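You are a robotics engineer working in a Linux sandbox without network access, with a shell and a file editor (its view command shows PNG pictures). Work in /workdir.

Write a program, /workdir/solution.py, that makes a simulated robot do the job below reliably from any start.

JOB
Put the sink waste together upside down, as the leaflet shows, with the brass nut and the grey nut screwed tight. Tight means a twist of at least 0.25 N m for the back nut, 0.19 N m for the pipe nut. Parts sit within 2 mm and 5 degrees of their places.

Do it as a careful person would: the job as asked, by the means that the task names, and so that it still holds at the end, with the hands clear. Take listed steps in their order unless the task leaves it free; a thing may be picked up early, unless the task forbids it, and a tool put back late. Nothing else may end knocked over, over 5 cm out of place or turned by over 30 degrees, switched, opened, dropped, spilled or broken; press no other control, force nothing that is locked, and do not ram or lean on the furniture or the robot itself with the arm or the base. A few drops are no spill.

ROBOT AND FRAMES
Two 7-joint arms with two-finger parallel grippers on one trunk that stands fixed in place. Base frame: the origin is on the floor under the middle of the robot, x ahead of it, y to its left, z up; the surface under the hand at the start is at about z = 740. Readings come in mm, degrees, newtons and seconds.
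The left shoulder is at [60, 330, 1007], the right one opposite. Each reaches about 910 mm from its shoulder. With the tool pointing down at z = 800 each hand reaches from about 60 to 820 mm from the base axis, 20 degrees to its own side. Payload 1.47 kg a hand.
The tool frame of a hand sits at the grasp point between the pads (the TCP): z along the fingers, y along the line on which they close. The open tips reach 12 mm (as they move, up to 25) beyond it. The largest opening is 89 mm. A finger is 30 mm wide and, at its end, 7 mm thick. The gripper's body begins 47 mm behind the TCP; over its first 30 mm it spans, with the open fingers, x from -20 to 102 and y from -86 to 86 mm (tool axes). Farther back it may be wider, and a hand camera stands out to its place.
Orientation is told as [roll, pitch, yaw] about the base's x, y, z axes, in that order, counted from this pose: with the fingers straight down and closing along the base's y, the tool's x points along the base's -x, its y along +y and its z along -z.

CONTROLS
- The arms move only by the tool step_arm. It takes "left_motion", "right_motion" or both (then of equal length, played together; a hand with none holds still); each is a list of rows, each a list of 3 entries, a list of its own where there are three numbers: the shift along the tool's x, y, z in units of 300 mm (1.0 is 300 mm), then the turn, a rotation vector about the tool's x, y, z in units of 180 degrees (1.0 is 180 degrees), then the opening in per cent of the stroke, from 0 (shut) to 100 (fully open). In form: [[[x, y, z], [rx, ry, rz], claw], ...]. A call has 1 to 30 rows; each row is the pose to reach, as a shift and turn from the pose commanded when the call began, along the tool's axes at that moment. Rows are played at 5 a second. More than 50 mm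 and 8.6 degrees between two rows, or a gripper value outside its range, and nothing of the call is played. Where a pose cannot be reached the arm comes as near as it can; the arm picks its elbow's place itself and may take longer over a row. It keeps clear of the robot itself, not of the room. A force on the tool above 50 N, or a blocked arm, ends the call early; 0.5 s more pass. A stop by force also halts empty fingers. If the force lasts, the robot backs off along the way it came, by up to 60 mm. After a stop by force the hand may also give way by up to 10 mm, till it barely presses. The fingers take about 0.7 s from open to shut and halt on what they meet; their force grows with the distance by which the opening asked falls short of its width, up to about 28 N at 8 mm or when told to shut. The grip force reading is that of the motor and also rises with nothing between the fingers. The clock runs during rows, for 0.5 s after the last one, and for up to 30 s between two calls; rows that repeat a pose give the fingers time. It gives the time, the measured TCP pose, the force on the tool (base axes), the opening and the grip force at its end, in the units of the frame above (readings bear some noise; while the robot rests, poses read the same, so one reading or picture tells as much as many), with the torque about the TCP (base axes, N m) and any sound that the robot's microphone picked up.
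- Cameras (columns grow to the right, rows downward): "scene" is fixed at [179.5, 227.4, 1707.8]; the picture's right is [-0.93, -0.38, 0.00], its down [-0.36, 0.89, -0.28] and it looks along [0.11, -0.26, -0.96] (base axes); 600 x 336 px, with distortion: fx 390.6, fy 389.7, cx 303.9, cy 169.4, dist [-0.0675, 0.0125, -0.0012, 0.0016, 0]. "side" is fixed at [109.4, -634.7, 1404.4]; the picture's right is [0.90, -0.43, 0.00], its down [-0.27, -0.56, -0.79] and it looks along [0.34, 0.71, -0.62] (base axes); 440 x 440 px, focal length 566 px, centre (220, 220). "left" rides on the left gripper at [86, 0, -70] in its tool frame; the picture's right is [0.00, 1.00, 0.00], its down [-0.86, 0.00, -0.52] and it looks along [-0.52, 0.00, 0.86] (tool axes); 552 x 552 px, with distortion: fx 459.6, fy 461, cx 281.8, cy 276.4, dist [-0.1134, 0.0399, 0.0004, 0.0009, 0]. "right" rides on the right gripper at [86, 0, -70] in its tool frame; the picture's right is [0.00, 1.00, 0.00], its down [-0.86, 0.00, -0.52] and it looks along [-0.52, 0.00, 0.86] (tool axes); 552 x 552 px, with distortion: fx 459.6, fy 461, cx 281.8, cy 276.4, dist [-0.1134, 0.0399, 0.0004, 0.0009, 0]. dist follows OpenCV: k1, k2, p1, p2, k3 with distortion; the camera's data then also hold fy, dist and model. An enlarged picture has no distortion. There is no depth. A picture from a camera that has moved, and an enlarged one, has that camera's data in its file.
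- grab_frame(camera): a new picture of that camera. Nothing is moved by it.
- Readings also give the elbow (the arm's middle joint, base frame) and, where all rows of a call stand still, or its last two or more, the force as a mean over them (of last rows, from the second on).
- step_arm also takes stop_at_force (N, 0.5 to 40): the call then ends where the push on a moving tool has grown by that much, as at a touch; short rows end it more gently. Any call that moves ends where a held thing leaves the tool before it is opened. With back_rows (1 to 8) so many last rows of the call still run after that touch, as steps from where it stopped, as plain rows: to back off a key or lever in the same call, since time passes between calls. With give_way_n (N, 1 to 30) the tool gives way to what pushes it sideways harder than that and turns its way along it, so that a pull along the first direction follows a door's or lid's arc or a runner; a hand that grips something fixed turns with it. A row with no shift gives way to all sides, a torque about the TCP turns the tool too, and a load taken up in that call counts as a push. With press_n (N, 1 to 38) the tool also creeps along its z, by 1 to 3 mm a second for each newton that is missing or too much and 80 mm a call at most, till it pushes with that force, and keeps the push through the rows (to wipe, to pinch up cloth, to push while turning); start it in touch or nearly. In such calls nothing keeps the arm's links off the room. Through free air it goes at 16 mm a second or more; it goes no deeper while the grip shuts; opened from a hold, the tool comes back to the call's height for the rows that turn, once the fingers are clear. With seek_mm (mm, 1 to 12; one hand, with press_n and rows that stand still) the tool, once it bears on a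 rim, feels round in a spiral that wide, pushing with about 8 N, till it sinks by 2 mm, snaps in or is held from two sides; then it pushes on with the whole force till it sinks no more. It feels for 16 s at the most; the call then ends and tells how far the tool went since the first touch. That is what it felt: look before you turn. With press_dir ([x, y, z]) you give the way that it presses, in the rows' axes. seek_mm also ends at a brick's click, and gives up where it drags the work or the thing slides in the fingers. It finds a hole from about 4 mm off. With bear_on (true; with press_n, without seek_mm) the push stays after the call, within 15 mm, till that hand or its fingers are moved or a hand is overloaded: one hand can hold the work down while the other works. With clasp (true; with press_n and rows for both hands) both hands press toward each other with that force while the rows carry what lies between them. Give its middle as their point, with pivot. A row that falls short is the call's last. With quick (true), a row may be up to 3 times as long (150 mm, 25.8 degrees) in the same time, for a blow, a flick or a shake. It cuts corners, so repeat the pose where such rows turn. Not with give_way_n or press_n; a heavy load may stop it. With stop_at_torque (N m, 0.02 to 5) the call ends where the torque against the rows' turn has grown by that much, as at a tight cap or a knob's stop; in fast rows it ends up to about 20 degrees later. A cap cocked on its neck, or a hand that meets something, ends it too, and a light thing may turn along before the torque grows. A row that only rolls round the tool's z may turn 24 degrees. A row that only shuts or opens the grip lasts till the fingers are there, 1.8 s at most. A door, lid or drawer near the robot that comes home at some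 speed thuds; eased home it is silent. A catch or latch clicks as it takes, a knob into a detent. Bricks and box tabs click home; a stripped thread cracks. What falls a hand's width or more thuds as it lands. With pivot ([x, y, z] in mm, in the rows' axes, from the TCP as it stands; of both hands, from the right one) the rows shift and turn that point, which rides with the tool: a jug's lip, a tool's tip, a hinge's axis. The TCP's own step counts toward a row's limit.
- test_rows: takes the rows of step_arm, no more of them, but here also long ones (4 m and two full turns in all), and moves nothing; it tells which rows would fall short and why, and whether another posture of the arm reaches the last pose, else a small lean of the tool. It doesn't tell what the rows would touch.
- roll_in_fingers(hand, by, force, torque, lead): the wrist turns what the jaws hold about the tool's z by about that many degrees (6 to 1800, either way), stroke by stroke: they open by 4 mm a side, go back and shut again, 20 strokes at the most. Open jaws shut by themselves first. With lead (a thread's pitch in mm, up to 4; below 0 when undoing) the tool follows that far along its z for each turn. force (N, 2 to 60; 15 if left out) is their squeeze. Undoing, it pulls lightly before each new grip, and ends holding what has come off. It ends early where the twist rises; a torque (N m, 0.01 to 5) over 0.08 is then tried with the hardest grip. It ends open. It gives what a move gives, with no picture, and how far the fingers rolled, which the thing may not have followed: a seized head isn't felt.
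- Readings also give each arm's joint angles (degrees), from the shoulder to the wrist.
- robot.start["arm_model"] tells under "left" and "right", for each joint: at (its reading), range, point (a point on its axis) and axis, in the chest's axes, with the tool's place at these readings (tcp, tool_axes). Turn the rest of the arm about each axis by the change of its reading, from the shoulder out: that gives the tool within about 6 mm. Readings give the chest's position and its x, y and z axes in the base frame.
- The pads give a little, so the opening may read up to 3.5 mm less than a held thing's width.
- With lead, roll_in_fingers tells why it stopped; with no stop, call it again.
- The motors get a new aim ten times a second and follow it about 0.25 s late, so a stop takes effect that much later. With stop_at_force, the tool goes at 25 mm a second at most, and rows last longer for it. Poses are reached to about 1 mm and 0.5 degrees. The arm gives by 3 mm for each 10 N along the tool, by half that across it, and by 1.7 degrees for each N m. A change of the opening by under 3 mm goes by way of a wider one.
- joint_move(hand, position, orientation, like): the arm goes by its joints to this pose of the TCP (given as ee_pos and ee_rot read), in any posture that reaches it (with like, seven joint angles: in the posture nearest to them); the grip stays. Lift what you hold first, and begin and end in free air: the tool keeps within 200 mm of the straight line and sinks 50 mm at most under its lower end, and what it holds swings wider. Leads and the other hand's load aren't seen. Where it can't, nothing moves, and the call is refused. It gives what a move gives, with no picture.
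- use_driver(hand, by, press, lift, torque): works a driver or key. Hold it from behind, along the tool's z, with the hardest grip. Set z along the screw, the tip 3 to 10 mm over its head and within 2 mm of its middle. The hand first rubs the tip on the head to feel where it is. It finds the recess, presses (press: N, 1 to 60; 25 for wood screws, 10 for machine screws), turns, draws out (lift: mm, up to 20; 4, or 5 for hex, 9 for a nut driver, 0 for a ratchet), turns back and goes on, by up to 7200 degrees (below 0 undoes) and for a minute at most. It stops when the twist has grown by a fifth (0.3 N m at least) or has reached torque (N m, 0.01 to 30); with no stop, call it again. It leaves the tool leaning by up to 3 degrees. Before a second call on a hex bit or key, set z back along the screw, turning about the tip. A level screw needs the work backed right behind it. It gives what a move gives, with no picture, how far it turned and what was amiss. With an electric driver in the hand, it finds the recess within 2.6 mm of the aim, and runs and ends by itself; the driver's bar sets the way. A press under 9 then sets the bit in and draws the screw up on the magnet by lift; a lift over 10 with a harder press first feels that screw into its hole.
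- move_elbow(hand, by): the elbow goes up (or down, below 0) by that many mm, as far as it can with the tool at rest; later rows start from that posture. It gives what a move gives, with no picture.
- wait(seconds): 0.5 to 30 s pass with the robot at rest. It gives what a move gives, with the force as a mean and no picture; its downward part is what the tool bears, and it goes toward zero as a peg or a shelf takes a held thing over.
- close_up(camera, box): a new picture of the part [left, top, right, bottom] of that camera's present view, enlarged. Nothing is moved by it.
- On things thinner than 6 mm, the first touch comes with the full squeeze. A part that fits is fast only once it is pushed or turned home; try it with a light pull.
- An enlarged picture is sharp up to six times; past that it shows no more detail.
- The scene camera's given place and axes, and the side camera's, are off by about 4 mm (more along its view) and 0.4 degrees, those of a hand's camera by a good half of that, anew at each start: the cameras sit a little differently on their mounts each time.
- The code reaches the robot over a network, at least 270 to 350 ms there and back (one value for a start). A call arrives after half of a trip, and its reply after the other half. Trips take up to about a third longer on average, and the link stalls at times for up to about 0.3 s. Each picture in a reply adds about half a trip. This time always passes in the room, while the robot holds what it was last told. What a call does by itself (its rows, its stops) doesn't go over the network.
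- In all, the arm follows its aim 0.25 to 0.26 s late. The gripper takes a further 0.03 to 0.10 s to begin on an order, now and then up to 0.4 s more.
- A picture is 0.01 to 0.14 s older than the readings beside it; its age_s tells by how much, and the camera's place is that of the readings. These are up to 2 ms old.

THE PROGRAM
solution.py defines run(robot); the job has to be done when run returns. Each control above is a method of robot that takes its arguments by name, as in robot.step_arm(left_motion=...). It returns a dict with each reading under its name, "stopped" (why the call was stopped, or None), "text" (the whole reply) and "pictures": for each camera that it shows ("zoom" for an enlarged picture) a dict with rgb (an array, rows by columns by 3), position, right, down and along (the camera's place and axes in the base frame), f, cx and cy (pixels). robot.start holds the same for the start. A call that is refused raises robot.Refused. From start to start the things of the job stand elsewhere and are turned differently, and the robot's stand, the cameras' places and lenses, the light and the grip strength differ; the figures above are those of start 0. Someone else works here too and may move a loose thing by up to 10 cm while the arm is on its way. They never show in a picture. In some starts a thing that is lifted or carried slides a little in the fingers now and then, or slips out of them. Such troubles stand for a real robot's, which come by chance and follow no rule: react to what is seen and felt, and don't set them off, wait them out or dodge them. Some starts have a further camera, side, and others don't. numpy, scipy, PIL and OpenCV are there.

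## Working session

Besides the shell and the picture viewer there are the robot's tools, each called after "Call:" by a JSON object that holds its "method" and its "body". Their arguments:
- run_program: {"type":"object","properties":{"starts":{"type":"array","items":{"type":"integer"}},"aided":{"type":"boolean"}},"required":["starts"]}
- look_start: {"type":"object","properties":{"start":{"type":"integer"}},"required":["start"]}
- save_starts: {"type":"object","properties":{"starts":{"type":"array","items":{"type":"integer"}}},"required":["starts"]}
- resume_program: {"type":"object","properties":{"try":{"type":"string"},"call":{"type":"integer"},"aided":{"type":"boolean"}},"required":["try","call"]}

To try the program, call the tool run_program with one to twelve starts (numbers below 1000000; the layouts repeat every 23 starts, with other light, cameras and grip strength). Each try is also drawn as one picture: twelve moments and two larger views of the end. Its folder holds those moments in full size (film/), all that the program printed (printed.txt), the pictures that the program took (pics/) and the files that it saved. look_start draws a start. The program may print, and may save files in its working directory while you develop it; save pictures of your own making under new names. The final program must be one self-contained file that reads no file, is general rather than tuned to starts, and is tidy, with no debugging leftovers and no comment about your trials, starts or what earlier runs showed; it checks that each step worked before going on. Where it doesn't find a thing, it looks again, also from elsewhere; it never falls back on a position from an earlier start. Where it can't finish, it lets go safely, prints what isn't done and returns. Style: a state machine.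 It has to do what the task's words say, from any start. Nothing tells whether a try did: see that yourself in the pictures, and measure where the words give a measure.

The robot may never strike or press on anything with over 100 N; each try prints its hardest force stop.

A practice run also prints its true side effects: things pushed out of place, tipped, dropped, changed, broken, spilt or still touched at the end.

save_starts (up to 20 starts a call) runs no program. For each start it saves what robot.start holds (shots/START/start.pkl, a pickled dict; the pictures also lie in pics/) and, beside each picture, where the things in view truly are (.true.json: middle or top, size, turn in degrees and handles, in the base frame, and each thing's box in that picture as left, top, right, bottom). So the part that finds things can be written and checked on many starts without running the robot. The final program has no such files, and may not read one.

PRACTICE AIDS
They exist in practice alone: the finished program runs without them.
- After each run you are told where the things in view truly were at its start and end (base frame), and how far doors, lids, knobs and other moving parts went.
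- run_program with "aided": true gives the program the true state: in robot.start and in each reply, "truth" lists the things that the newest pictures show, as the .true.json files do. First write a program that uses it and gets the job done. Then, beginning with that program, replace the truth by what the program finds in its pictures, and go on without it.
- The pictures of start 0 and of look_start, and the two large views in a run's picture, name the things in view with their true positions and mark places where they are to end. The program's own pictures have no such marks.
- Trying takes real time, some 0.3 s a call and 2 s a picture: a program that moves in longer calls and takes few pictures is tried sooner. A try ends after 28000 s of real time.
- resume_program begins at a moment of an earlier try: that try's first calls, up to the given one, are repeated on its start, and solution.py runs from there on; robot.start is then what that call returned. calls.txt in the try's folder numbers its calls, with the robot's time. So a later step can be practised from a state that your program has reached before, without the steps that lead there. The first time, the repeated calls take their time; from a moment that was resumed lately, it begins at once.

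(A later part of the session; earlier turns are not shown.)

```bash
cd /workdir && for f in $(grep -l "REL" runs/0[012]*/printed.txt | head -14); do echo == $f; grep -B1 "REL" $f | sed 's/ q \[[^]]*\]//; s/{.*//' | grep -v "^--" | awk '/REL/{print "   ", prev, "=>", $0; next}{match($0,/F \[.*/); prev=substr($0,RSTART,75)}' | cut -c1-200 | tail -14; done 2>/dev/null | head -120
```

```text
== runs/026_start69/printed.txt
    F [-0.2, 0.6, 0.3] T [-0.01, -0.02, -0.03] g 78.5 0.1  ["right joints allow =>     REL grip thr 0.2 reached True turned 3 back nut (-12.0, [311.0, -40.0, 767.0]) 16.0 rel 28.0 
    F [0.7, -0.4, 0.1] T [0.01, -0.01, -0.03] g 78.4 0.1  ["right joints allow  =>     REL grip thr 0.3 reached True turned 7 back nut (-19.0, [312.0, -40.0, 767.0]) 9.0 rel 28.0 
    F [-0.5, 0.4, 0.0] T [-0.02, 0.0, 0.0] g 77.6 0.1  ["right joints allow a t =>     REL grip thr 0.4 reached True turned 14 back nut (-34.0, [311.0, -39.0, 767.0]) -6.0 rel 28.0 
    F [2.3, 1.3, 5.4] T [0.14, -0.03, -0.02] g 79.5 3.6  ["right joints allow a =>     REL grip thr 0.55 reached False turned 44 back nut (-44.0, [300.0, -47.0, 767.0]) -16.0 rel 28.0 
    STATE ladder back nut 870.5 =>     REL start back nut (60.0, [298.0, -46.0, 767.0]) 88.0 rel 28.0 
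    F [-0.1, -0.3, -0.7] T [-0.02, 0.0, 0.01] g 77.8 0.1  ["right joints allow  =>     REL grip thr 0.2 reached True turned 6 back nut (52.0, [298.0, -47.0, 767.0]) 81.0 rel 29.0 
    F [0.5, 0.1, -0.5] T [0.0, 0.02, 0.02] g 77.7 0.2  ["right joints allow a t =>     REL grip thr 0.3 reached True turned 6 back nut (48.0, [298.0, -46.0, 767.0]) 77.0 rel 29.0 
    F [-0.4, -0.2, 0.7] T [-0.02, 0.01, -0.03] g 78.3 0.1  ["right joints allow =>     REL grip thr 0.4 reached True turned 20 back nut (29.0, [298.0, -46.0, 767.0]) 58.0 rel 29.0 
    F [1.5, 0.0, 5.3] T [0.15, 0.03, -0.07] g 80.9 4.6  ["right joints allow a  =>     REL grip thr 0.55 reached False turned 45 back nut (30.0, [291.0, -54.0, 767.0]) 59.0 rel 29.0 
    STATE ladder back nut 943.9 =>     REL start back nut (30.0, [291.0, -54.0, 767.0]) 59.0 rel 29.0 
    F [0.4, 0.2, -0.3] T [-0.05, 0.0, 0.0] g 78.4 0.2  ["left joints allow a tu =>     REL grip thr 0.2 reached True turned 4 back nut (26.0, [291.0, -55.0, 767.0]) 55.0 rel 29.0 
    F [0.5, -0.1, 0.2] T [-0.01, -0.01, 0.05] g 77.6 0.2  ["left joints allow a =>     REL grip thr 0.3 reached True turned 5 back nut (18.0, [291.0, -54.0, 767.0]) 47.0 rel 29.0 
    F [-0.4, -1.0, -0.6] T [0.05, 0.02, 0.02] g 77.5 0.1  ["left joints allow a =>     REL grip thr 0.4 reached True turned 8 back nut (12.0, [292.0, -55.0, 767.0]) 41.0 rel 29.0 
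    F [0.9, -0.4, -0.3] T [0.01, -0.03, 0.01] g 78.3 0.0  ["left joints allow a =>     REL grip thr 0.55 reached False turned 44 back nut (10.0, [285.0, -45.0, 765.0]) 40.0 rel 30.0 
== runs/026_start70/printed.txt
    F [-0.1, -0.6, -0.3] T [0.0, 0.0, 0.0] g 77.9 0.1  ["left joints allow a tu =>     REL grip thr 0.2 reached True turned 3 back nut (-114.0, [502.0, -3.0, 767.0]) -90.0 rel 24.0 
    F [0.7, -0.4, -0.2] T [-0.02, -0.02, 0.0] g 77.6 0.1  ["left joints allow a =>     REL grip thr 0.3 reached True turned 5 back nut (-117.0, [503.0, -3.0, 767.0]) -92.0 rel 25.0 
    F [-0.8, -0.2, 0.2] T [0.04, 0.0, -0.02] g 78.0 0.0  ["left joints allow a  =>     REL grip thr 0.4 reached True turned 14 back nut (-129.0, [502.0, -4.0, 767.0]) -104.0 rel 25.0 
    F [-0.6, -1.0, 8.2] T [-0.02, -0.16, -0.06] g 83.3 9.2  ["left joints allow =>     REL grip thr 0.55 reached False turned 45 back nut (-136.0, [497.0, 8.0, 767.0]) -111.0 rel 25.0 
    STATE ladder back nut 870.8 =>     REL start back nut (-136.0, [496.0, 9.0, 767.0]) -111.0 rel 25.0 
    F [0.1, -0.4, 0.3] T [0.01, 0.01, 0.01] g 78.0 0.0  ["left joints allow a t =>     REL grip thr 0.2 reached True turned 1 back nut (-138.0, [496.0, 9.0, 767.0]) -113.0 rel 25.0 
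    F [0.2, -0.5, -0.5] T [0.01, 0.0, 0.02] g 77.4 0.0  ["left joints allow a t =>     REL grip thr 0.3 reached True turned 3 back nut (-143.0, [496.0, 8.0, 767.0]) -118.0 rel 25.0 
    F [0.0, -1.3, -0.1] T [0.0, -0.01, 0.01] g 77.4 0.0  ["left joints allow a  =>     REL grip thr 0.4 reached True turned 8 back nut (-150.0, [496.0, 8.0, 767.0]) -124.0 rel 26.0 
    F [-1.1, -2.0, 6.7] T [-0.19, -0.24, -0.07] g 83.1 9.9  ["left joints allow =>     REL grip thr 0.55 reached False turned 44 back nut (-151.0, [489.0, 17.0, 767.0]) -125.0 rel 26.0 
    STATE ladder back nut 955.1 =>     REL start back nut (9.0, [490.0, 18.0, 767.0]) 34.0 rel 25.0 
    F [0.0, -1.0, 0.4] T [0.0, 0.02, 0.02] g 78.1 0.0  ["left joints allow a tu =>     REL grip thr 0.2 reached True turned -0 back nut (9.0, [490.0, 18.0, 767.0]) 34.0 rel 25.0 
    F [-0.1, -0.1, -0.6] T [0.04, 0.0, -0.02] g 78.6 0.1  ["left joints allow a =>     REL grip thr 0.3 reached True turned 2 back nut (7.0, [491.0, 18.0, 767.0]) 32.0 rel 25.0 
    F [-0.1, 0.0, 0.4] T [0.03, -0.01, 0.01] g 78.2 0.1  ["left joints allow a  =>     REL grip thr 0.4 reached True turned 7 back nut (0.0, [491.0, 18.0, 767.0]) 26.0 rel 26.0 
    F [-0.6, -1.1, 8.7] T [-0.1, -0.14, -0.16] g 82.7 8.0  ["left joints allow  =>     REL grip thr 0.55 reached False turned 44 back nut (-5.0, [484.0, 29.0, 767.0]) 21.0 rel 26.0 
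== runs/026_start71/printed.txt
    STATE ladder pipe nut 731.8 =>     REL start pipe nut (133.0, [367.0, -25.0, 802.0]) -147.0 rel 80.0 
    F [0.4, 0.2, 0.3] T [-0.05, -0.01, 0.02] g 69.1 0.0  ["right joints allow a =>     REL grip thr 0.16 reached False turned 45 pipe nut (89.0, [366.0, -27.0, 802.0]) -147.0 rel 124.0 
    STATE ladder pipe nut 759.8 =>     REL start pipe nut (-94.0, [364.0, -25.0, 801.0]) -154.0 rel -60.0 
    F [0.0, 0.5, 0.5] T [-0.03, -0.01, 0.01] g 68.2 0.0  ["right joints allow a =>     REL grip thr 0.16 reached False turned 45 pipe nut (-139.0, [364.0, -25.0, 800.0]) -155.0 rel -16.0 
    STATE ladder pipe nut 800.5 =>     REL start pipe nut (-143.0, [365.0, -25.0, 798.0]) -177.0 rel -34.0 
    F [0.5, 0.1, 0.3] T [0.01, 0.02, -0.02] g 68.9 0.2  ["right joints allow a  =>     REL grip thr 0.16 reached False turned 45 pipe nut (172.0, [365.0, -25.0, 798.0]) -177.0 rel 11.0 
    STATE ladder pipe nut 816.1 =>     REL start pipe nut (171.0, [365.0, -24.0, 798.0]) -168.0 rel 21.0 
    F [0.5, 0.0, 0.1] T [0.02, 0.01, 0.0] g 69.1 0.0  ["right joints allow a tu =>     REL grip thr 0.16 reached False turned 45 pipe nut (125.0, [365.0, -25.0, 797.0]) -169.0 rel 66.0 
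    STATE ladder pipe nut 843.7 =>     REL start pipe nut (-53.0, [368.0, -25.0, 796.0]) 173.0 rel -134.0 
    F [-0.5, 0.6, -0.2] T [0.01, -0.03, 0.02] g 69.0 0.1  ["right joints allow  =>     REL grip thr 0.16 reached True turned 1 pipe nut (-54.0, [367.0, -25.0, 796.0]) 173.0 rel -133.0 
    F [0.7, 1.6, -0.4] T [0.0, 0.05, 0.02] g 68.6 0.1  ["right joints allow a t =>     REL grip thr 0.23 reached True turned 4 pipe nut (-58.0, [367.0, -25.0, 796.0]) 171.0 rel -131.0 
    F [0.0, 0.2, 0.9] T [0.02, -0.02, -0.02] g 68.2 0.0  ["right joints allow a =>     REL grip thr 0.3 reached True turned 9 pipe nut (-67.0, [368.0, -25.0, 796.0]) 166.0 rel -127.0 
    F [-0.1, 0.3, -0.4] T [0.0, -0.03, 0.0] g 68.3 0.1  ["right joints allow a  =>     REL top thr 0.3 reached True turned 5 pipe nut (-70.0, [365.0, -25.0, 796.0]) 166.0 rel -124.0 
    F [-0.2, -0.3, 0.5] T [-0.01, 0.01, -0.01] g 68.2 0.0  ["right joints allow =>     REL top thr 0.42 reached True turned 9 pipe nut (-74.0, [365.0, -26.0, 796.0]) 167.0 rel -119.0 
== runs/026_start73/printed.txt
    F [0.1, 0.0, 0.2] T [0.02, 0.02, -0.01] g 78.3 0.1  ["right joints allow a  =>     REL grip thr 0.4 reached True turned 25 back nut (-11.0, [340.0, -33.0, 767.0]) -17.0 rel -6.0 
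    F [1.4, 1.0, 5.5] T [0.16, 0.06, -0.08] g 81.5 4.3  ["right joints allow a  =>     REL grip thr 0.55 reached False turned 44 back nut (-18.0, [328.0, -42.0, 767.0]) -24.0 rel -6.0 
    STATE ladder back nut 676.1 =>     REL start back nut (-19.0, [328.0, -43.0, 767.0]) -25.0 rel -6.0 
    F [-0.9, -0.7, -0.5] T [0.0, -0.01, -0.02] g 77.5 0.0  ["right joints allow =>     REL grip thr 0.2 reached False turned 1 back nut (-19.0, [329.0, -42.0, 767.0]) -25.0 rel -6.0 
    STATE ladder back nut 687.4 =>     REL start back nut (-22.0, [328.0, -43.0, 767.0]) -28.0 rel -6.0 
    F [0.7, 0.1, 0.7] T [0.0, 0.01, 0.01] g 77.6 0.1  ["right joints allow a tu =>     REL grip thr 0.2 reached True turned 3 back nut (-23.0, [328.0, -44.0, 767.0]) -29.0 rel -6.0 
    F [0.1, -0.4, -0.2] T [0.04, 0.0, -0.01] g 77.4 0.0  ["right joints allow a =>     REL grip thr 0.3 reached True turned 6 back nut (-27.0, [328.0, -43.0, 767.0]) -33.0 rel -6.0 
    F [0.6, 0.2, -0.4] T [0.01, 0.01, -0.02] g 78.5 0.2  ["right joints allow a =>     REL grip thr 0.4 reached True turned 10 back nut (-36.0, [329.0, -43.0, 767.0]) -41.0 rel -5.0 
    F [1.0, 0.4, 4.6] T [0.13, -0.03, -0.11] g 81.3 3.1  ["right joints allow a =>     REL grip thr 0.55 reached False turned 44 back nut (-50.0, [315.0, -47.0, 767.0]) -55.0 rel -5.0 
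    STATE ladder back nut 761.8 =>     REL start back nut (-125.0, [314.0, -47.0, 767.0]) -130.0 rel -5.0 
    F [0.3, 0.8, -0.4] T [-0.02, 0.01, -0.03] g 77.6 0.1  ["right joints allow  =>     REL grip thr 0.2 reached True turned 0 back nut (-124.0, [315.0, -48.0, 767.0]) -130.0 rel -6.0 
    F [0.0, -0.2, -0.4] T [0.02, -0.01, -0.02] g 77.7 0.1  ["right joints allow =>     REL grip thr 0.3 reached True turned 4 back nut (-128.0, [315.0, -47.0, 767.0]) -133.0 rel -5.0 
    F [0.3, -1.1, -0.3] T [0.02, -0.01, 0.0] g 78.1 0.1  ["right joints allow a =>     REL grip thr 0.4 reached True turned 11 back nut (-137.0, [316.0, -46.0, 767.0]) -142.0 rel -5.0 
    F [0.8, 0.1, 14.7] T [0.11, -0.02, -0.2] g 80.7 7.5  ["right joints allow a =>     REL grip thr 0.55 reached False turned 44 back nut (-148.0, [312.0, -50.0, 767.0]) -153.0 rel -5.0 
== runs/026_start74/printed.txt
    F [0.0, -0.8, 0.0] T [0.01, 0.0, 0.02] g 78.5 0.0  ["right joints allow a t =>     REL grip thr 0.2 reached True turned -0 back nut (157.0, [317.0, -40.0, 767.0]) 60.0 rel -97.0 
    F [0.1, -0.2, -0.7] T [0.03, 0.02, 0.05] g 78.3 0.1  ["right joints allow a =>     REL grip thr 0.3 reached True turned 3 back nut (155.0, [316.0, -40.0, 767.0]) 58.0 rel -97.0 
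    F [0.1, -0.1, 0.5] T [0.01, -0.02, 0.01] g 78.3 0.2  ["right joints allow a =>     REL grip thr 0.4 reached True turned 7 back nut (147.0, [317.0, -40.0, 767.0]) 51.0 rel -96.0 
    F [0.0, 1.4, 4.9] T [0.06, 0.12, -0.02] g 79.9 2.7  ["right joints allow a  =>     REL grip thr 0.55 reached False turned 45 back nut (123.0, [314.0, -43.0, 767.0]) 27.0 rel -96.0 
    STATE ladder back nut 757.6 =>     REL start back nut (88.0, [313.0, -44.0, 767.0]) -8.0 rel -96.0 
    F [-0.8, -0.6, 0.0] T [0.02, 0.02, 0.02] g 77.8 0.1  ["right joints allow a =>     REL grip thr 0.2 reached True turned 3 back nut (88.0, [312.0, -44.0, 767.0]) -8.0 rel -96.0 
    F [0.2, -0.1, -0.3] T [0.02, -0.04, -0.01] g 77.7 0.0  ["right joints allow =>     REL grip thr 0.3 reached False turned 5 back nut (86.0, [312.0, -43.0, 767.0]) -10.0 rel -96.0 
    F [0.5, 0.5, -0.1] T [-0.02, 0.01, 0.03] g 77.3 0.1  ["right joints allow a =>     REL grip thr 0.4 reached True turned 18 back nut (73.0, [312.0, -43.0, 767.0]) -24.0 rel -97.0 
    F [1.6, 1.1, 4.1] T [0.13, 0.0, -0.06] g 79.4 2.2  ["right joints allow a t =>     REL grip thr 0.55 reached False turned 44 back nut (47.0, [296.0, -49.0, 767.0]) -49.0 rel -96.0 
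    STATE ladder back nut 825.3 =>     REL start back nut (3.0, [297.0, -48.0, 767.0]) -93.0 rel -96.0 
    F [-0.5, 0.0, -0.2] T [0.02, -0.01, 0.0] g 78.5 0.1  ["right joints allow a =>     REL grip thr 0.2 reached True turned 2 back nut (2.0, [295.0, -49.0, 767.0]) -94.0 rel -96.0 
    F [-1.1, 0.2, 0.5] T [-0.01, -0.01, -0.01] g 78.3 0.1  ["right joints allow =>     REL grip thr 0.3 reached True turned 2 back nut (1.0, [297.0, -49.0, 767.0]) -95.0 rel -96.0 
    F [-0.1, -0.6, 0.2] T [0.04, 0.0, -0.01] g 78.6 0.1  ["right joints allow a =>     REL grip thr 0.4 reached True turned 9 back nut (-7.0, [296.0, -50.0, 767.0]) -103.0 rel -96.0 
    F [0.1, -0.6, 0.5] T [-0.02, -0.01, 0.0] g 77.7 0.0  ["right joints allow a =>     REL grip thr 0.55 reached False turned 44 back nut (-57.0, [294.0, -51.0, 767.0]) -153.0 rel -96.0 
== runs/026_start76/printed.txt
    STATE ladder pipe nut 683.7 =>     REL start pipe nut (29.0, [407.0, 22.0, 802.0]) 11.0 rel -18.0 
    F [-0.8, 0.3, 1.7] T [0.0, -0.03, -0.01] g 69.1 0.2  ["left joints allow a  =>     REL grip thr 0.16 reached False turned 44 pipe nut (-14.0, [407.0, 22.0, 802.0]) 11.0 rel 25.0 
    STATE ladder pipe nut 717.9 =>     REL start pipe nut (41.0, [406.0, 21.0, 800.0]) -7.0 rel -48.0 
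    F [0.6, -0.2, -0.2] T [0.0, 0.02, 0.01] g 68.8 0.1  ["left joints allow a t =>     REL grip thr 0.16 reached False turned 44 pipe nut (-5.0, [406.0, 21.0, 800.0]) -8.0 rel -3.0 
    STATE ladder pipe nut 732.7 =>     REL start pipe nut (-9.0, [407.0, 21.0, 800.0]) 0.0 rel 9.0 
    F [0.6, -0.4, -0.6] T [0.0, 0.03, -0.05] g 69.3 0.1  ["left joints allow a  =>     REL grip thr 0.16 reached False turned 45 pipe nut (-56.0, [406.0, 21.0, 799.0]) -1.0 rel 55.0 
    STATE ladder pipe nut 773.2 =>     REL start pipe nut (-102.0, [406.0, 21.0, 797.0]) -47.0 rel 55.0 
    F [0.1, 0.5, -0.3] T [-0.01, -0.02, -0.02] g 68.7 0.0  ["left joints allow  =>     REL grip thr 0.16 reached False turned 45 pipe nut (-147.0, [406.0, 21.0, 797.0]) -47.0 rel 100.0 
    STATE ladder pipe nut 796.5 =>     REL start pipe nut (111.0, [406.0, 22.0, 796.0]) -78.0 rel 171.0 
    F [-0.4, -0.1, 0.1] T [-0.02, -0.03, -0.02] g 68.7 0.0  ["left joints allow =>     REL grip thr 0.16 reached True turned 3 pipe nut (108.0, [408.0, 22.0, 796.0]) -78.0 rel 174.0 
    F [-0.1, 0.2, 0.4] T [0.01, 0.02, 0.0] g 68.4 0.2  ["left joints allow a tu =>     REL grip thr 0.23 reached True turned 5 pipe nut (103.0, [408.0, 21.0, 796.0]) -79.0 rel 178.0 
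    F [0.3, 0.4, 0.6] T [0.0, 0.01, 0.0] g 69.1 0.1  ["left joints allow a turn =>     REL grip thr 0.3 reached True turned 7 pipe nut (96.0, [408.0, 22.0, 796.0]) -82.0 rel -178.0 
    F [0.5, -0.6, 1.0] T [0.03, 0.01, 0.01] g 69.0 0.1  ["left joints allow a t =>     REL top thr 0.3 reached True turned 3 pipe nut (94.0, [408.0, 22.0, 796.0]) -82.0 rel -176.0 
    F [0.3, 0.1, 0.5] T [0.0, -0.01, -0.03] g 68.8 0.1  ["left joints allow a t =>     REL top thr 0.42 reached True turned 14 pipe nut (87.0, [408.0, 22.0, 796.0]) -82.0 rel -169.0 
== runs/026_start79/printed.txt
    STATE ladder back nut 261.7 =>     REL start back nut (84.0, [430.0, -9.0, 777.0]) -90.0 rel -174.0 
    F [0.9, 1.6, 7.2] T [0.14, -0.08, -0.07] g 80.4 6.2  ["right joints allow a =>     REL grip thr 0.2 reached False turned 45 back nut (79.0, [424.0, -11.0, 777.0]) -87.0 rel -166.0 
    STATE ladder back nut 421.4 =>     REL start back nut (58.0, [419.0, -10.0, 767.0]) -117.0 rel -175.0 
    F [0.1, -0.1, 0.4] T [0.01, 0.01, 0.0] g 77.6 0.1  ["right joints allow a t =>     REL grip thr 0.2 reached True turned 6 back nut (53.0, [418.0, -10.0, 767.0]) -120.0 rel -173.0 
    F [0.3, 0.6, -0.7] T [0.03, -0.01, 0.01] g 78.3 0.1  ["right joints allow a =>     REL grip thr 0.3 reached True turned 9 back nut (45.0, [419.0, -10.0, 767.0]) -127.0 rel -172.0 
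    F [0.3, -0.7, 0.4] T [0.0, 0.01, -0.02] g 78.5 0.1  ["right joints allow a  =>     REL grip thr 0.4 reached True turned 8 back nut (37.0, [420.0, -11.0, 767.0]) -134.0 rel -171.0 
    F [1.2, 0.4, 0.6] T [0.0, 0.01, 0.0] g 77.2 0.1  ["right joints allow a tur =>     REL grip thr 0.55 reached False turned -0 back nut (37.0, [418.0, -11.0, 767.0]) -134.0 rel -171.0 
    STATE ladder pipe nut 745.4 =>     REL start pipe nut (121.0, [418.0, -13.0, 796.0]) 178.0 rel 57.0 
    F [-0.2, 0.3, -1.0] T [0.0, -0.05, -0.01] g 68.9 0.1  ["left joints allow a =>     REL grip thr 0.16 reached True turned 7 pipe nut (114.0, [419.0, -13.0, 796.0]) 175.0 rel 61.0 
    F [0.2, -0.1, 0.4] T [0.04, -0.02, 0.02] g 69.1 0.1  ["left joints allow a  =>     REL grip thr 0.23 reached True turned 6 pipe nut (107.0, [420.0, -14.0, 796.0]) 169.0 rel 62.0 
    F [-0.7, -0.9, 0.1] T [0.02, 0.02, -0.01] g 68.7 0.0  ["left joints allow a =>     REL grip thr 0.3 reached True turned 34 pipe nut (77.0, [418.0, -14.0, 796.0]) 145.0 rel 68.0 
    F [-0.5, 0.5, 0.4] T [-0.02, 0.01, 0.01] g 69.2 0.0  ["left joints allow a  =>     REL top thr 0.3 reached True turned 18 pipe nut (73.0, [421.0, -16.0, 796.0]) 143.0 rel 70.0 
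    F [-0.6, 0.4, -0.2] T [0.01, -0.05, 0.01] g 68.6 0.0  ["left joints allow a =>     REL top thr 0.42 reached False turned 44 pipe nut (85.0, [421.0, -5.0, 796.0]) 155.0 rel 70.0 
== runs/026_start82/printed.txt
    F [0.4, 1.2, 0.3] T [-0.03, 0.02, -0.05] g 78.0 0.0  ["right joints allow a =>     REL grip thr 0.4 reached True turned 8 back nut (23.0, [359.0, -17.0, 767.0]) 61.0 rel 38.0 
    F [0.3, -0.6, 0.2] T [0.03, 0.0, -0.01] g 78.4 0.0  ["right joints allow a  =>     REL grip thr 0.55 reached False turned 21 back nut (4.0, [358.0, -17.0, 767.0]) 42.0 rel 38.0 
    STATE ladder pipe nut 680.3 =>     REL start pipe nut (25.0, [357.0, -17.0, 805.0]) 42.0 rel 17.0 
    F [0.0, -0.7, 0.2] T [-0.03, 0.0, 0.03] g 69.2 0.1  ["left joints allow a t =>     REL grip thr 0.16 reached False turned 45 pipe nut (-20.0, [359.0, -18.0, 805.0]) 42.0 rel 62.0 
    STATE ladder pipe nut 782.4 =>     REL start pipe nut (29.0, [356.0, -15.0, 797.0]) -108.0 rel -137.0 
    F [-0.2, -0.8, -1.2] T [-0.01, -0.03, 0.01] g 68.7 0.1  ["left joints allow =>     REL grip thr 0.16 reached False turned 45 pipe nut (-16.0, [359.0, -17.0, 797.0]) -108.0 rel -92.0 
    STATE ladder pipe nut 799.1 =>     REL start pipe nut (-92.0, [355.0, -17.0, 797.0]) -162.0 rel -70.0 
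    F [-0.9, 1.5, 1.1] T [0.03, 0.0, 0.01] g 69.0 0.0  ["left joints allow a tu =>     REL grip thr 0.16 reached False turned 45 pipe nut (-136.0, [358.0, -18.0, 797.0]) -163.0 rel -27.0 
    STATE ladder pipe nut 815.4 =>     REL start pipe nut (-162.0, [356.0, -20.0, 797.0]) 176.0 rel -22.0 
    F [-0.3, -0.1, 0.7] T [-0.02, 0.0, -0.01] g 68.8 0.0  ["left joints allow a =>     REL grip thr 0.16 reached True turned 29 pipe nut (173.0, [358.0, -20.0, 796.0]) 177.0 rel 4.0 
    F [-0.2, -0.1, 0.3] T [0.01, 0.01, 0.01] g 68.8 0.0  ["left joints allow a  =>     REL grip thr 0.23 reached True turned 14 pipe nut (164.0, [358.0, -20.0, 796.0]) 172.0 rel 8.0 
    F [0.3, 0.1, -0.2] T [0.04, -0.02, -0.01] g 68.9 0.0  ["left joints allow a =>     REL grip thr 0.3 reached True turned 15 pipe nut (151.0, [358.0, -20.0, 796.0]) 161.0 rel 10.0 
    F [0.6, -0.5, 0.2] T [0.01, 0.01, -0.01] g 68.9 0.1  ["left joints allow a  =>     REL top thr 0.3 reached True turned 11 pipe nut (150.0, [360.0, -22.0, 796.0]) 160.0 rel 10.0 
    F [0.7, 0.8, 0.2] T [-0.02, 0.01, -0.01] g 68.7 0.1  ["left joints allow a  =>     REL top thr 0.42 reached True turned 26 pipe nut (145.0, [359.0, -21.0, 796.0]) 161.0 rel 16.0 
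== runs/026_start84/printed.txt
```

```bash
cd /workdir && ls && wc -l src/*.py && cat dev/build.sh && diff -r src src_v9 && echo same
```

```text
__pycache__
dev
pics
runs
shots
solution.py
src
src_v1
src_v2
src_v3
src_v4
src_v5
src_v6
src_v7
src_v8
src_v9
start0
view
  121 src/a_geom.py
  207 src/b_model.py
  334 src/c_vision.py
  207 src/d_arm.py
  355 src/e_room.py
  601 src/f_job.py
 1825 total
cd /workdir
if [ "$1" = clean ]; then cat src/*.py > solution.py
elif [ -n "$1" ]; then (cat src/*.py; sed -e "/^#EXP/r $1" dev/dbg.py) > solution.py
else cat src/*.py dev/dbg.py > solution.py; fi
python -m py_compile solution.py && wc -l solution.py
same
```

```bash
cd /workdir && cat src/f_job.py | head -520
```

```text
# ---------------------------------------------------------------- the job

CAMERA_DOWN = 31
MOST_SETBACKS, MOST_SETBACKS_IN_ALL = 10, 40
SEARCH_ORDER = (FIBRE, BACK_NUT, SEAL, CONE, RUBBER, TRAP_NUT, PIPE_NUT, PIPE)
CALIBRATION_VIEWS = ((20, 0, 225, 50), (65, 0, 300, -90), (110, 31, 240, 0), (155, -14, 270, 0), (200, 0, 225, -50),
                     (245, 0, 300, 90))
LIGHT_PUSH, MOST_PUSH = 13, 56


class Job:
    """The state machine. A state does its step, checks it and returns the next state, or raises Trouble."""

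    def __init__(self, robot):
        self.link = Link(robot)
        self.arms = [Arm(self.link, side) for side in ('left', 'right')]
        self.room = Room()
        self.plan = Planner(self.room)
        self.arm = None             # the arm at work; the other one is at home
        self.part = None            # the part being worked on
        self.grip = None            # the tool's pose in that part's frame, while it is held
        self.tool = None            # where the hand is to go next
        self.sweep = 0              # how far it can turn a nut from there
        self.calibrated, self.surveyed, self.tight = [], False, []
        self.setbacks = self.repeats = 0

    def run(self):
        state, in_all = self.clear_view, 0
        while state:
            try:
                state = state()
            except Trouble as trouble:
                print('Setback:', trouble)
                self.setbacks, in_all = self.setbacks + 1, in_all + 1
                self.repeats, self.plan.doubt = 0, min(self.setbacks - 0.5, 4)
                hopeful = self.setbacks <= MOST_SETBACKS and in_all <= MOST_SETBACKS_IN_ALL
                state = self.recover if hopeful else self.give_up

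    def advance(self):
        self.setbacks = self.repeats = self.plan.doubt = 0
        for arm in self.arms:
            arm.balks.clear()
        return self.choose

    def again(self, state):
        """Goes back to a state, but not for ever."""
        self.repeats += 1
        if self.repeats > 5:
            raise Trouble(f'the work on the {self.part.name} does not get on')
        return state

    # ---- shared moves

    def travel(self, arm, target, opening=None):
        """Brings the empty hand over everything to the target."""
        room, joints = self.room, arm.chain.posture(target)
        if joints is None:
            raise Trouble(f'the {arm.side} arm does not reach its place')
        if self.arm not in (None, arm):
            self.travel(self.arm, self.arm.home)
        self.arm, skin = arm, hand_skin(round(arm.gap), opening or round(arm.gap))
        far, near = arm.is_far(joints), np.linalg.norm(flat(target.p - arm.aim.p)) < 30
        start, end = self.plan.route(arm, target, skin, room.ceiling + 55 if far else
                                     room.table + 50 if near else room.ceiling + 15, far)
        way = [start, start] if start.p[2] > arm.aim.p[2] + 1 else []
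        if far:
            self.pass_through(way)
            arm.jump(end)
        way = [] if far else way + [end]
        low = np.clip(room.ceiling + 5 - target.to_world(skin)[:, 2].min(), 0, end.p[2] - target.p[2])
        if end.p[2] > target.p[2] + low + 1 or opening not in (None, arm.opening):
            way += [end, target.shifted(UP * low)]
        self.pass_through(way, opening=opening)
        self.pass_through([target] * int(low > 1), stop_at_force=10)
        arm.settle(2.5)

    def carry(self, target):
        """Brings the hand with the part that it holds to the target."""
        arm, part = self.arm, self.part
        if arm.chain.posture(target) is None:
            raise Trouble(f'the {arm.side} arm does not reach its place')
        way = self.plan.low_route(arm, target, np.vstack([hand_skin(part.width), part.points(self.grip.inverse())]))
        self.pass_through(way)
        self.pass_through([target] * int(way[-1].p[2] > target.p[2]), stop_at_force=10)
        arm.settle(2.5)

    def pass_through(self, way, step=30, **options):
        if way and self.arm.move(*way, step=step, **options):
            raise Trouble(f'the {self.arm.side} hand was stopped on its way')

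    def stand_over(self, point, pitch, distance):
        choice = self.plan.vantage([self.arm] if self.grip else self.arms, point, pitch, distance)
        if self.grip:
            self.carry(choice.tool)
        else:
            self.travel(choice.arm, choice.tool, FULL_GAP)

    def lower(self, target, last, force, step):
        """Goes over the target and down to it, feeling its way for the last so many mm.

        Gives how far short of the target a touch has ended that.
        """
        arm = self.arm

        def way(goal):
            aim = goal @ arm.lag
            return [aim.at_height(arm.aim.p[2]), aim]

        self.pass_through(way(target.shifted(UP * last)), step=12)
        stopped = arm.move(*way(target), step=step, stop_at_force=force)
        if not stopped and arm.pose.p[2] - target.p[2] < 2.5:
            return 0
        if not stopped:
            arm.relax()
        return arm.pose.p[2] - target.p[2]

    def surround(self, part, choice):
        """Brings the open hand round a part of the stack, after a last look at where the stack is."""
        room, anchor, planned = self.room, self.room.anchor, self.room.foot
        self.travel(choice.arm, drawn_back(choice.tool), part.opening)
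        sighting = self.see_stacked(anchor)
        if sighting.score < SEEN or np.linalg.norm(anchor.top(sighting.pose) - room.mouth) > 12:
            raise Trouble('the stack is not where it was')
        room.move_stack(sighting.pose.p)
        self.tool = choice.tool.shifted(room.foot - planned)
        if self.lower(self.tool, 35, force=6, step=5) > 2.5:
            raise Trouble(f'the hand met something over the {part.name}')

    def holds(self, part):
        return part.width - (12 if part is SEAL else 4.5) < self.arm.gap < 2 * part.radius + 3

    def let_go(self):
        self.room.note(self.part, self.arm.pose @ self.grip.inverse())
        self.grip = None
        self.arm.open(self.part.opening)

    # ---- shared looks

    def stations(self, middle, first=()):
        """Goes from one place to the next round a point, and gives a picture from above at each."""
        offsets = np.array([(-70, 170, 0), (70, 170, 0), (70, 0, 0), (-70, 0, 0), (-70, -170, 0), (70, -170, 0)])
        for point in [*first, *(middle + offsets)]:
            self.stand_over(point + self.plan.doubt * flat(self.plan.dice.uniform(-15, 15, 3)), CAMERA_DOWN, 330)
            yield self.arm.look()

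    def spot(self, view, part, axes):
        """The best sighting of a loose part in a whole picture, confirmed in an enlarged one."""
        room, others, found = self.room, self.room.others(part), best([])
        possible = partial(room.possible, part)
        for pose in search(view, part, axes, room.table + BOARD_HEIGHT, 3, room.before_leaflet, possible):
            rough = refine(view, part, pose, others, rounds=1)
            whole = rough.score > LIKELY and in_sight(view, part, rough.pose) > 0.85
            if found.score < CLEAR and whole and possible(rough.pose):
                close = self.arm.look(part.points(rough.pose))
                sighting = refine(close, part, rough.pose, others)
                if sighting.score > SEEN and possible(sighting.pose):
                    found = best([found, sighting]) if in_sight(close, part, sighting.pose, others) > 0.6 else found
        return found

    def spot_anyhow(self, view, part):
        """The same for a part that may have fallen against something, on its side or on its head."""
        rests = [PROPPED, STEEP] + [LYING] * (part not in WASHERS) + [OVERTURNED] * (part not in (*WASHERS, PIPE))
        return best(self.spot(view, part, axes) for axes in rests)

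    def see_stacked(self, part, shift=0, view=None):
        """A close look at a part of the stack, with the stack shifted from where it was."""
        pose = self.room.poses[part].shifted(shift)
        heights = np.linspace(part.seat, THREADS[part].start, 4) if part in THREADS and part not in self.tight else []
        poses = [pose] + [Pose.along(self.room.foot + shift + UP * height) for height in heights]
        view, found = view or self.arm.look(part.points(pose), margin=20), best([])
        held = [(self.part, view.hand @ self.grip.inverse())] if self.grip else []
        for aside, freedom in product([0, *ring(7, 6)], (RISING, SLIDING)):
            if found.score < CLEAR:
                others = [*self.room.stacked(part, shift=shift + aside), *held]
                sighting = best_of(view, part, [pose.shifted(aside) for pose in poses], others, freedom)
                if sighting.pose and min(abs(sighting.pose.p[2] - pose.p[2]) for pose in poses) < 3.5:
                    found = best([found, sighting])
        return found

    def see_landed(self, part):
        """An enlarged look for a part that has been let go over the stack."""
        room, landing = self.room, self.room.landing(part)
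        rises = np.arange(0, min(room.mouth[2] - landing.p[2] + 5, 40), 5)
        return best_of(self.arm.look(part.points(landing), margin=25), part,
                       [landing.shifted(UP * rise) for rise in rises], room.stacked())

    def face_stack(self, part):
        tall = PIPE in self.room.stack + [part]
        self.stand_over(part.middle(self.room.landing(part)), 0, 230 if tall else 190)

    # ---- getting to know the table

    def clear_view(self):
        self.travel(self.arms[0], self.arms[0].home)
        self.arm = self.arms[1]
        return self.choose

    def choose(self):
        room = self.room
        loose = [part for part in room.stack if part in THREADS and part not in self.tight]
        lost = [part for part in room.missing[:1 if self.setbacks > 3 else None] if part not in room.poses]
        if WASTE not in room.poses:
            return self.find_waste
        if len(self.calibrated) < len(self.arms):
            return self.calibrate
        if not room.leaflet:
            return self.find_leaflet
        if not self.surveyed:
            return self.survey
        if not loose + room.missing:
            return self.finish
        self.part = (lost + loose + room.missing)[0]
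        return self.find_part if lost else self.reach_nut if loose else self.approach

    def find_waste(self):
        for view in self.stations(TABLE_MIDDLE, [TABLE_MIDDLE]):
            sighting = self.spot(view, WASTE, STANDING)
            if sighting.score > (CLEAR if self.setbacks < 2 else SEEN):
                self.room.note(WASTE, sighting.pose)
                return self.choose
        raise Trouble('the sink waste is not to be seen')

    def calibrate(self):
        """Finds how a hand's camera sits on its mount, from views of the waste from all round."""
        arm = next(arm for arm in self.arms[::-1] if arm not in self.calibrated)
        pose, sightings = self.room.poses[WASTE], []
        for yaw, pitch, distance, aside in CALIBRATION_VIEWS:
            for more_yaw, more_pitch in ((0, 0), (15, 0), (-15, 0), (0, -15), (0, 15)):
                axes = tool_axes((yaw + more_yaw) * arm.sign + 8 * self.plan.chance(), pitch + more_pitch)
                tool = arm.facing(WASTE.middle(pose), axes, distance, aside)
                if arm.chain.strain(arm.chain.posture(tool)) < 5:
                    self.travel(arm, tool)
                    view = arm.look(WASTE.points(pose))
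                    sighting = best_of(view, WASTE, [pose] + search(view, WASTE, STANDING, pose.p[2], 2))
                    if sighting.score > SEEN:
                        sightings.append((view.hand, WASTE.middle(sighting.pose)))
                    break
        mount, middle, miss = solve_mount(sightings) if len(sightings) > 2 else (None, None, np.inf)
        if miss > 0.8:
            del self.room.poses[WASTE]
            raise Trouble(f'the views of the waste from the {arm.side} camera do not agree')
        arm.mount = mount
        self.calibrated.append(arm)
        self.room.note(WASTE, WASTE.centred(middle, UP))
        return self.choose

    def find_leaflet(self):
        """Measures the plane of the leaflet, which stands close behind the parts."""
        foot = self.room.foot
        tools = [Pose(foot + [-10, 0, 212], tool_axes(yaw, -22)) for yaw in (-15, 0, 15)]
        choices = (self.plan.choice(arm, tool, 0) for arm in self.arms for tool in tools)
        choice, views = feasible(self.plan.nearest(choices), 'look at the leaflet'), []
        for aside in (-55, 55):
            self.travel(choice.arm, choice.tool.shifted([0, aside, 0]))
            views.append(self.arm.look())
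        points = triangulate(*views)
        points = points[(points[:, 2] > foot[2] + 22) & (np.linalg.norm(points - foot, axis=1) > 120)]
        plane = plane_through(points, views[0].eye)
        if not plane or plane.z[2] > 0.85:
            raise Trouble('the leaflet is not to be seen')
        self.room.leaflet = plane
        return self.choose

    def survey(self):
        """Finds the board and the parts; those that look less like any other come first."""
        room, views = self.room, []
        for view in self.stations(room.foot):
            views.append(view)
            for part, axes in [(part, PROPPED) for part in SEARCH_ORDER] + [(PIPE, LYING)]:
                sighting = best([]) if part in room.poses else self.spot(view, part, axes)
                if sighting.score > CLEAR:
                    room.note(part, sighting.pose)
        room.board = room.board or board_round(room.foot, views)
        if not room.board:
            raise Trouble('the board is not to be seen')
        self.surveyed = True
        return self.choose

    def find_part(self):
        """Looks for a part that is not where it was: first near there, then all over the table."""
        part, room = self.part, self.room
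        first = [np.r_[room.last_seen[part].p[:2], room.table]] if part in room.last_seen else []
        for view in self.stations(room.foot, first):
            sighting = self.spot_anyhow(view, part)
            if sighting.score > (CLEAR if self.setbacks < 3 else SEEN):
                room.note(part, sighting.pose)
                return self.choose
        room.poses, self.surveyed = dict(room.stacked()), False     # it may have been taken for another part
        raise Trouble(f'the {part.name} is not to be seen')

    def find_stack(self):
        """Looks where the stack stands now, and whether a part that was lost has fallen into its place."""
        room, marker = self.room, self.room.marker
        known = room.poses[marker]

        def possible(pose):
            return np.linalg.norm(pose.p - known.p) < 150 and room.before_leaflet(pose.p, 25)

        for view in self.stations(room.foot, [room.foot]):
            for pose in [known] + search(view, marker, STANDING, known.p[2], 3, room.before_leaflet, possible):
                shift = flat(pose.p - known.p)
                sighting = self.see_stacked(marker, shift)
                if sighting.score > (SEEN if np.linalg.norm(shift) < 20 else CLEAR - 0.02 * self.setbacks):
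                    room.move_stack(sighting.pose.p)
                    if self.grip:
                        return self.align
                    return self.check if self.part in room.stack + room.missing[:1] else self.choose
        raise Trouble('the stack is not to be seen')

    # ---- putting a part on

    def approach(self):
        """Brings the open hand over the part and looks whether it still lies as planned."""
        part, room = self.part, self.room
        planned = room.poses[part]
        choice = self.plan.pick(self.arms, part)
        if choice.cost == np.inf:
            return self.make_room
        rise = part.highest(planned) + 22 - choice.tool.to_world(hand_skin(part.opening))[:, 2].min()
        self.travel(choice.arm, choice.tool.shifted(UP * rise), part.opening)
        sighting = refine(self.arm.look(part.points(planned)), part, planned, room.others(part))
        if sighting.score < CLEAR:
            sighting = best([sighting, self.spot_anyhow(self.arm.look(), part)])
        if sighting.score < SEEN:
            del room.poses[part]
            return self.again(self.find_part)
        room.note(part, sighting.pose)
        pose = room.poses[part]
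        self.tool = Pose(pose.p, swing(planned.z, pose.z) @ planned.R) @ planned.inverse() @ choice.tool
        changed = np.linalg.norm(part.middle(pose) - part.middle(planned)) > 5 or angle_between(pose.z, planned.z) > 6
        if changed or room.crowding(self.tool, part.gaps, [part]) > choice.cost + 3:
            return self.again(self.approach)
        return self.grasp

    def make_room(self):
        """Turns to a loose part that is in the hand's way, so as to set it down elsewhere."""
        part, room = self.part, self.room
        points = part.points(room.poses[part])
        gaps = {other: other.distance(pose, points) for other, pose in room.others(part, *room.stack)}
        if self.repeats > 3 or min(gaps.values(), default=np.inf) > 40:
            del room.poses[part]
            raise Trouble(f'there is no way to take the {part.name}')
        self.part = min(gaps, key=gaps.get)
        return self.again(self.approach)

    def grasp(self):
        arm, part = self.arm, self.part
        short = self.lower(self.tool, arm.pose.p[2] - self.tool.p[2] - 14, force=6, step=5)
        if short > 2.5:
            raise Trouble(f'the hand met something over the {part.name}')
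        arm.follow([arm.aim.shifted(UP * 0.8 * bool(short)), 0])
        if not self.holds(part):
            raise Trouble(f'the fingers did not close on the {part.name}')
        self.grip = self.room.poses.pop(part).inverse() @ arm.pose
        return self.align

    def align(self):
        """Holds the part over the stack and measures the two against each other in one picture."""
        arm, part, room, anchor = self.arm, self.part, self.room, self.room.anchor
        fittings = self.plan.fittings(arm, part, self.grip)
        if not fittings or part is not room.missing[0]:
            return self.set_down
        self.carry(self.plan.hover(self.plan.nearest(fittings), part, self.grip))
        expected = arm.pose @ self.grip.inverse()
        view = arm.look(np.vstack([part.points(expected), anchor.points(room.poses[anchor])]), margin=8)
        held = self.see_held(view, expected)
        self.grip = held.inverse() @ view.hand
        sighting = self.see_stacked(anchor, view=view)
        if sighting.score < SEEN:
            raise Trouble('the stack is not where it was')
        shift = anchor.top(sighting.pose) - room.mouth
        room.move_stack(room.mouth + shift)
        if max(np.linalg.norm(shift), np.linalg.norm(held.p - expected.p), angle_between(held.z, UP)) > 5:
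            return self.again(self.align)
        self.tool = Pose(room.mouth + UP * shift[2], swing(held.z, UP) @ held.R) @ self.grip
        return self.insert

    def see_held(self, view, expected):
        """The pose of the part in the fingers, where it may have slid or swung, or be the wrong way up."""
        part = self.part
        sighting = refine(view, part, expected)
        if sighting.score < CLEAR:
            touch = view.hand.to_world(UP * (tip_reach(part.width) - 5))
            poses = [expected.turned(view.hand.R[:, 1] * angle, touch).shifted(view.hand.R @ [x, 0, z])
                     for angle in (0, -14, 14, -28, 28) for x in (-7, 0, 7) for z in (-6, 0, 6, 12)]
            poses += [part.centred(part.middle(expected), -expected.z)] * (part not in WASHERS)
            sighting = best([sighting, best_of(view, part, poses)])
        if sighting.score < SEEN:
            raise Trouble(f'the {part.name} is not to be seen in the fingers')
        if part is PIPE:
            unswung = best_of(view, part, [expected], freedom=RISING)
            sighting = unswung if unswung.score > sighting.score - 0.05 else sighting
        return Pose(sighting.pose.p, swing(expected.z, sighting.pose.z) @ expected.R)

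    def insert(self):
        """Lowers the part to where it is let go; if it meets a rim, feels round for the way in."""
        arm, part, room = self.arm, self.part, self.room
        least, most = part.drop
        depth = room.mouth[2] - room.landing(part).p[2]
        lift = min(self.plan.lift(part, self.grip), most) if least else -2
        target, allowed = self.tool.shifted(UP * (lift - depth)), 8 if least else most + 0.5 - lift
        force = 7 if least else 12
        short = self.lower(target, depth - lift + 4, force, step=2.5)
        if short > allowed and self.holds(part):
            short = self.lower(arm.pose.shifted(-UP * short), short + 1, force, step=2.5)
        if short > allowed and self.holds(part):
            arm.seek()
        if not self.holds(part):
            raise Trouble(f'the {part.name} has left the fingers')
        if arm.pose.p[2] - target.p[2] > allowed:
            raise Trouble(f'the {part.name} sticks on its way down')
        room.move_stack(room.foot + arm.pose.p - target.p)
        self.let_go()
        return self.check

    def check(self):
        """Looks whether the part has come down to its place."""
        part, room = self.part, self.room
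        self.face_stack(part)
        if part in room.stack:
            return self.check_nut
        sighting, landing = self.see_landed(part), room.landing(part)
        if sighting.score < SEEN:
            if part in room.poses and np.linalg.norm(flat(room.poses[part].p - room.foot)) < 30:
                del room.poses[part]
                raise Trouble(f'the {part.name} is not on the stack')
            return self.choose
        off = part.middle(sighting.pose) - part.middle(landing)
        askew = angle_between(sighting.pose.z, UP) > (2.5 if part is CONE else 6)
        if askew or np.linalg.norm(flat(off)) > 5 or abs(off[2]) > 3:
            room.note(part, sighting.pose)
            wedged = part is CONE and np.linalg.norm(off) < (18 if self.repeats < 3 else 13)
            return self.again(self.shake_down if wedged else self.approach)
        room.poses[part] = landing
        room.stack.append(part)
        room.move_stack(part.middle(sighting.pose))
        return self.advance()

    def shake_down(self):
        """Lifts the trap nut a little and lowers it again, which rights a cone seal that is wedged inside."""
        self.surround(TRAP_NUT, feasible(self.plan.pick(self.arms, TRAP_NUT), 'take the trap nut'))
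        low = self.arm.aim
        self.arm.follow([0, *(low.shifted(UP * rise) for rise in (2, 4, 6, 6, 4, 2, 0, -1, -1)), TRAP_NUT.opening])
        return self.check

    def set_down(self):
        """Puts the held part on the board, to take it anew. One that was on its head is tipped over by that."""
        choice = self.plan.free_spot(self.arms, self.arm, self.part, self.grip)
        self.carry(choice.tool.shifted(UP * HOVER))
        self.lower(choice.tool.shifted(-UP), 12, force=5, step=3)
        self.let_go()
        del self.room.poses[self.part]
        return self.again(self.check_top if self.setbacks else self.choose)

    def check_top(self):
        """Looks whether the part on top of the stack, if nothing holds it as yet, has been knocked off."""
        room, top = self.room, self.room.stack[-1]
        if top not in (room.marker, *self.tight):
            self.face_stack(top)
            if self.see_stacked(top).score < SEEN < self.see_stacked(room.marker).score:
                del room.poses[room.stack.pop()]
        return self.choose

    # ---- screwing a nut on

    def reach_nut(self):
        """Closes the hand on the nut, at the start of a stroke."""
        choice, self.sweep = self.plan.stroke(self.arms, self.part)
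        self.surround(self.part, choice)
        self.take_nut([])
        return self.screw

    def arc(self, pose, first, last, step):
        """The hand's poses on its way clockwise round the stack, from one angle to another."""
        angles = np.linspace(first, last, int(abs(last - first) / step) + 2)[1:]
        return [pose.turned(-UP * angle, self.room.foot) for angle in angles]

    def turned(self):
        """How far the hand has turned clockwise since the start of the stroke."""
        return (azimuth(self.tool.R[:, 1]) - azimuth(self.arm.pose.R[:, 1]) + 30) % 360 - 30

    def take_nut(self, way):
        """At the end of the way, grips the nut with a light push that keeps the waste from turning along."""
        if self.arm.follow([*way, 0, self.arm.pushing(self.tool, LIGHT_PUSH)], quick=True) or not self.holds(self.part):
            raise Trouble(f'the fingers did not close on the {self.part.name}')

    def turn_nut(self, angle, step, push, torque):
        """Turns the hand clockwise while it pushes down; tells whether the twist grew to that torque."""
        poses = [self.arm.pushing(pose, push) for pose in self.arc(self.tool, 0, angle, step)]
        return 'torque' in self.arm.follow(poses, 0, stop_at_torque=torque)

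    def swing_back(self):
        """Lets go of the nut, notes how far it has gone down, and takes it anew at the start of the stroke."""
        arm, nut, room, turned = self.arm, self.part, self.room, self.turned()
        sunk = UP * min(THREADS[nut].lead * turned / 360, room.poses[nut].p[2] - room.foot[2] - nut.seat)
        room.poses[nut], self.tool = room.poses[nut].shifted(-sunk), self.tool.shifted(-sunk)
        end = self.tool.turned(-UP * turned, room.foot).at_height(arm.pose.p[2])
        self.take_nut([end, end, nut.opening, *self.arc(self.tool, turned, 0, 16), self.tool, self.tool])

    def screw(self):
        """Runs the nut down, stroke by stroke, until the wrist has felt its seat twice running."""
        nut, room, stops = self.part, self.room, []
        turns = (room.poses[nut].p[2] - room.foot[2] - nut.seat) / THREADS[nut].lead + 1.5
        while stops[-2:] != [True, True] and stops.count(False) * self.sweep < turns * 360:
            stops.append(self.turn_nut(self.sweep, 8.3, LIGHT_PUSH, 0.1))
            self.swing_back()
        return self.tighten

    def tread(self):
        """Sets the fingertips on top of the pipe nut, beside the pipe: they would slide down its sides."""
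        arm, axes, gap = self.arm, self.tool.R, PIPE.width + 5
        top = self.room.foot + UP * (PIPE_NUT.seat + PIPE_NUT.height)
        top = Pose(top - axes @ [-15, 0, tip_reach(gap)], axes)
        arm.follow([self.tool, self.tool, PIPE_NUT.opening, top.shifted(UP * 9), top.shifted(UP * 9), gap], 2)
        arm.settle(1)
        if not 2 < self.lower(top.shifted(-UP * 5), 10, force=5, step=2) < 9:
            raise Trouble('the fingertips do not land on the pipe nut')
        self.tool = top.at_height(arm.pose.p[2])
```

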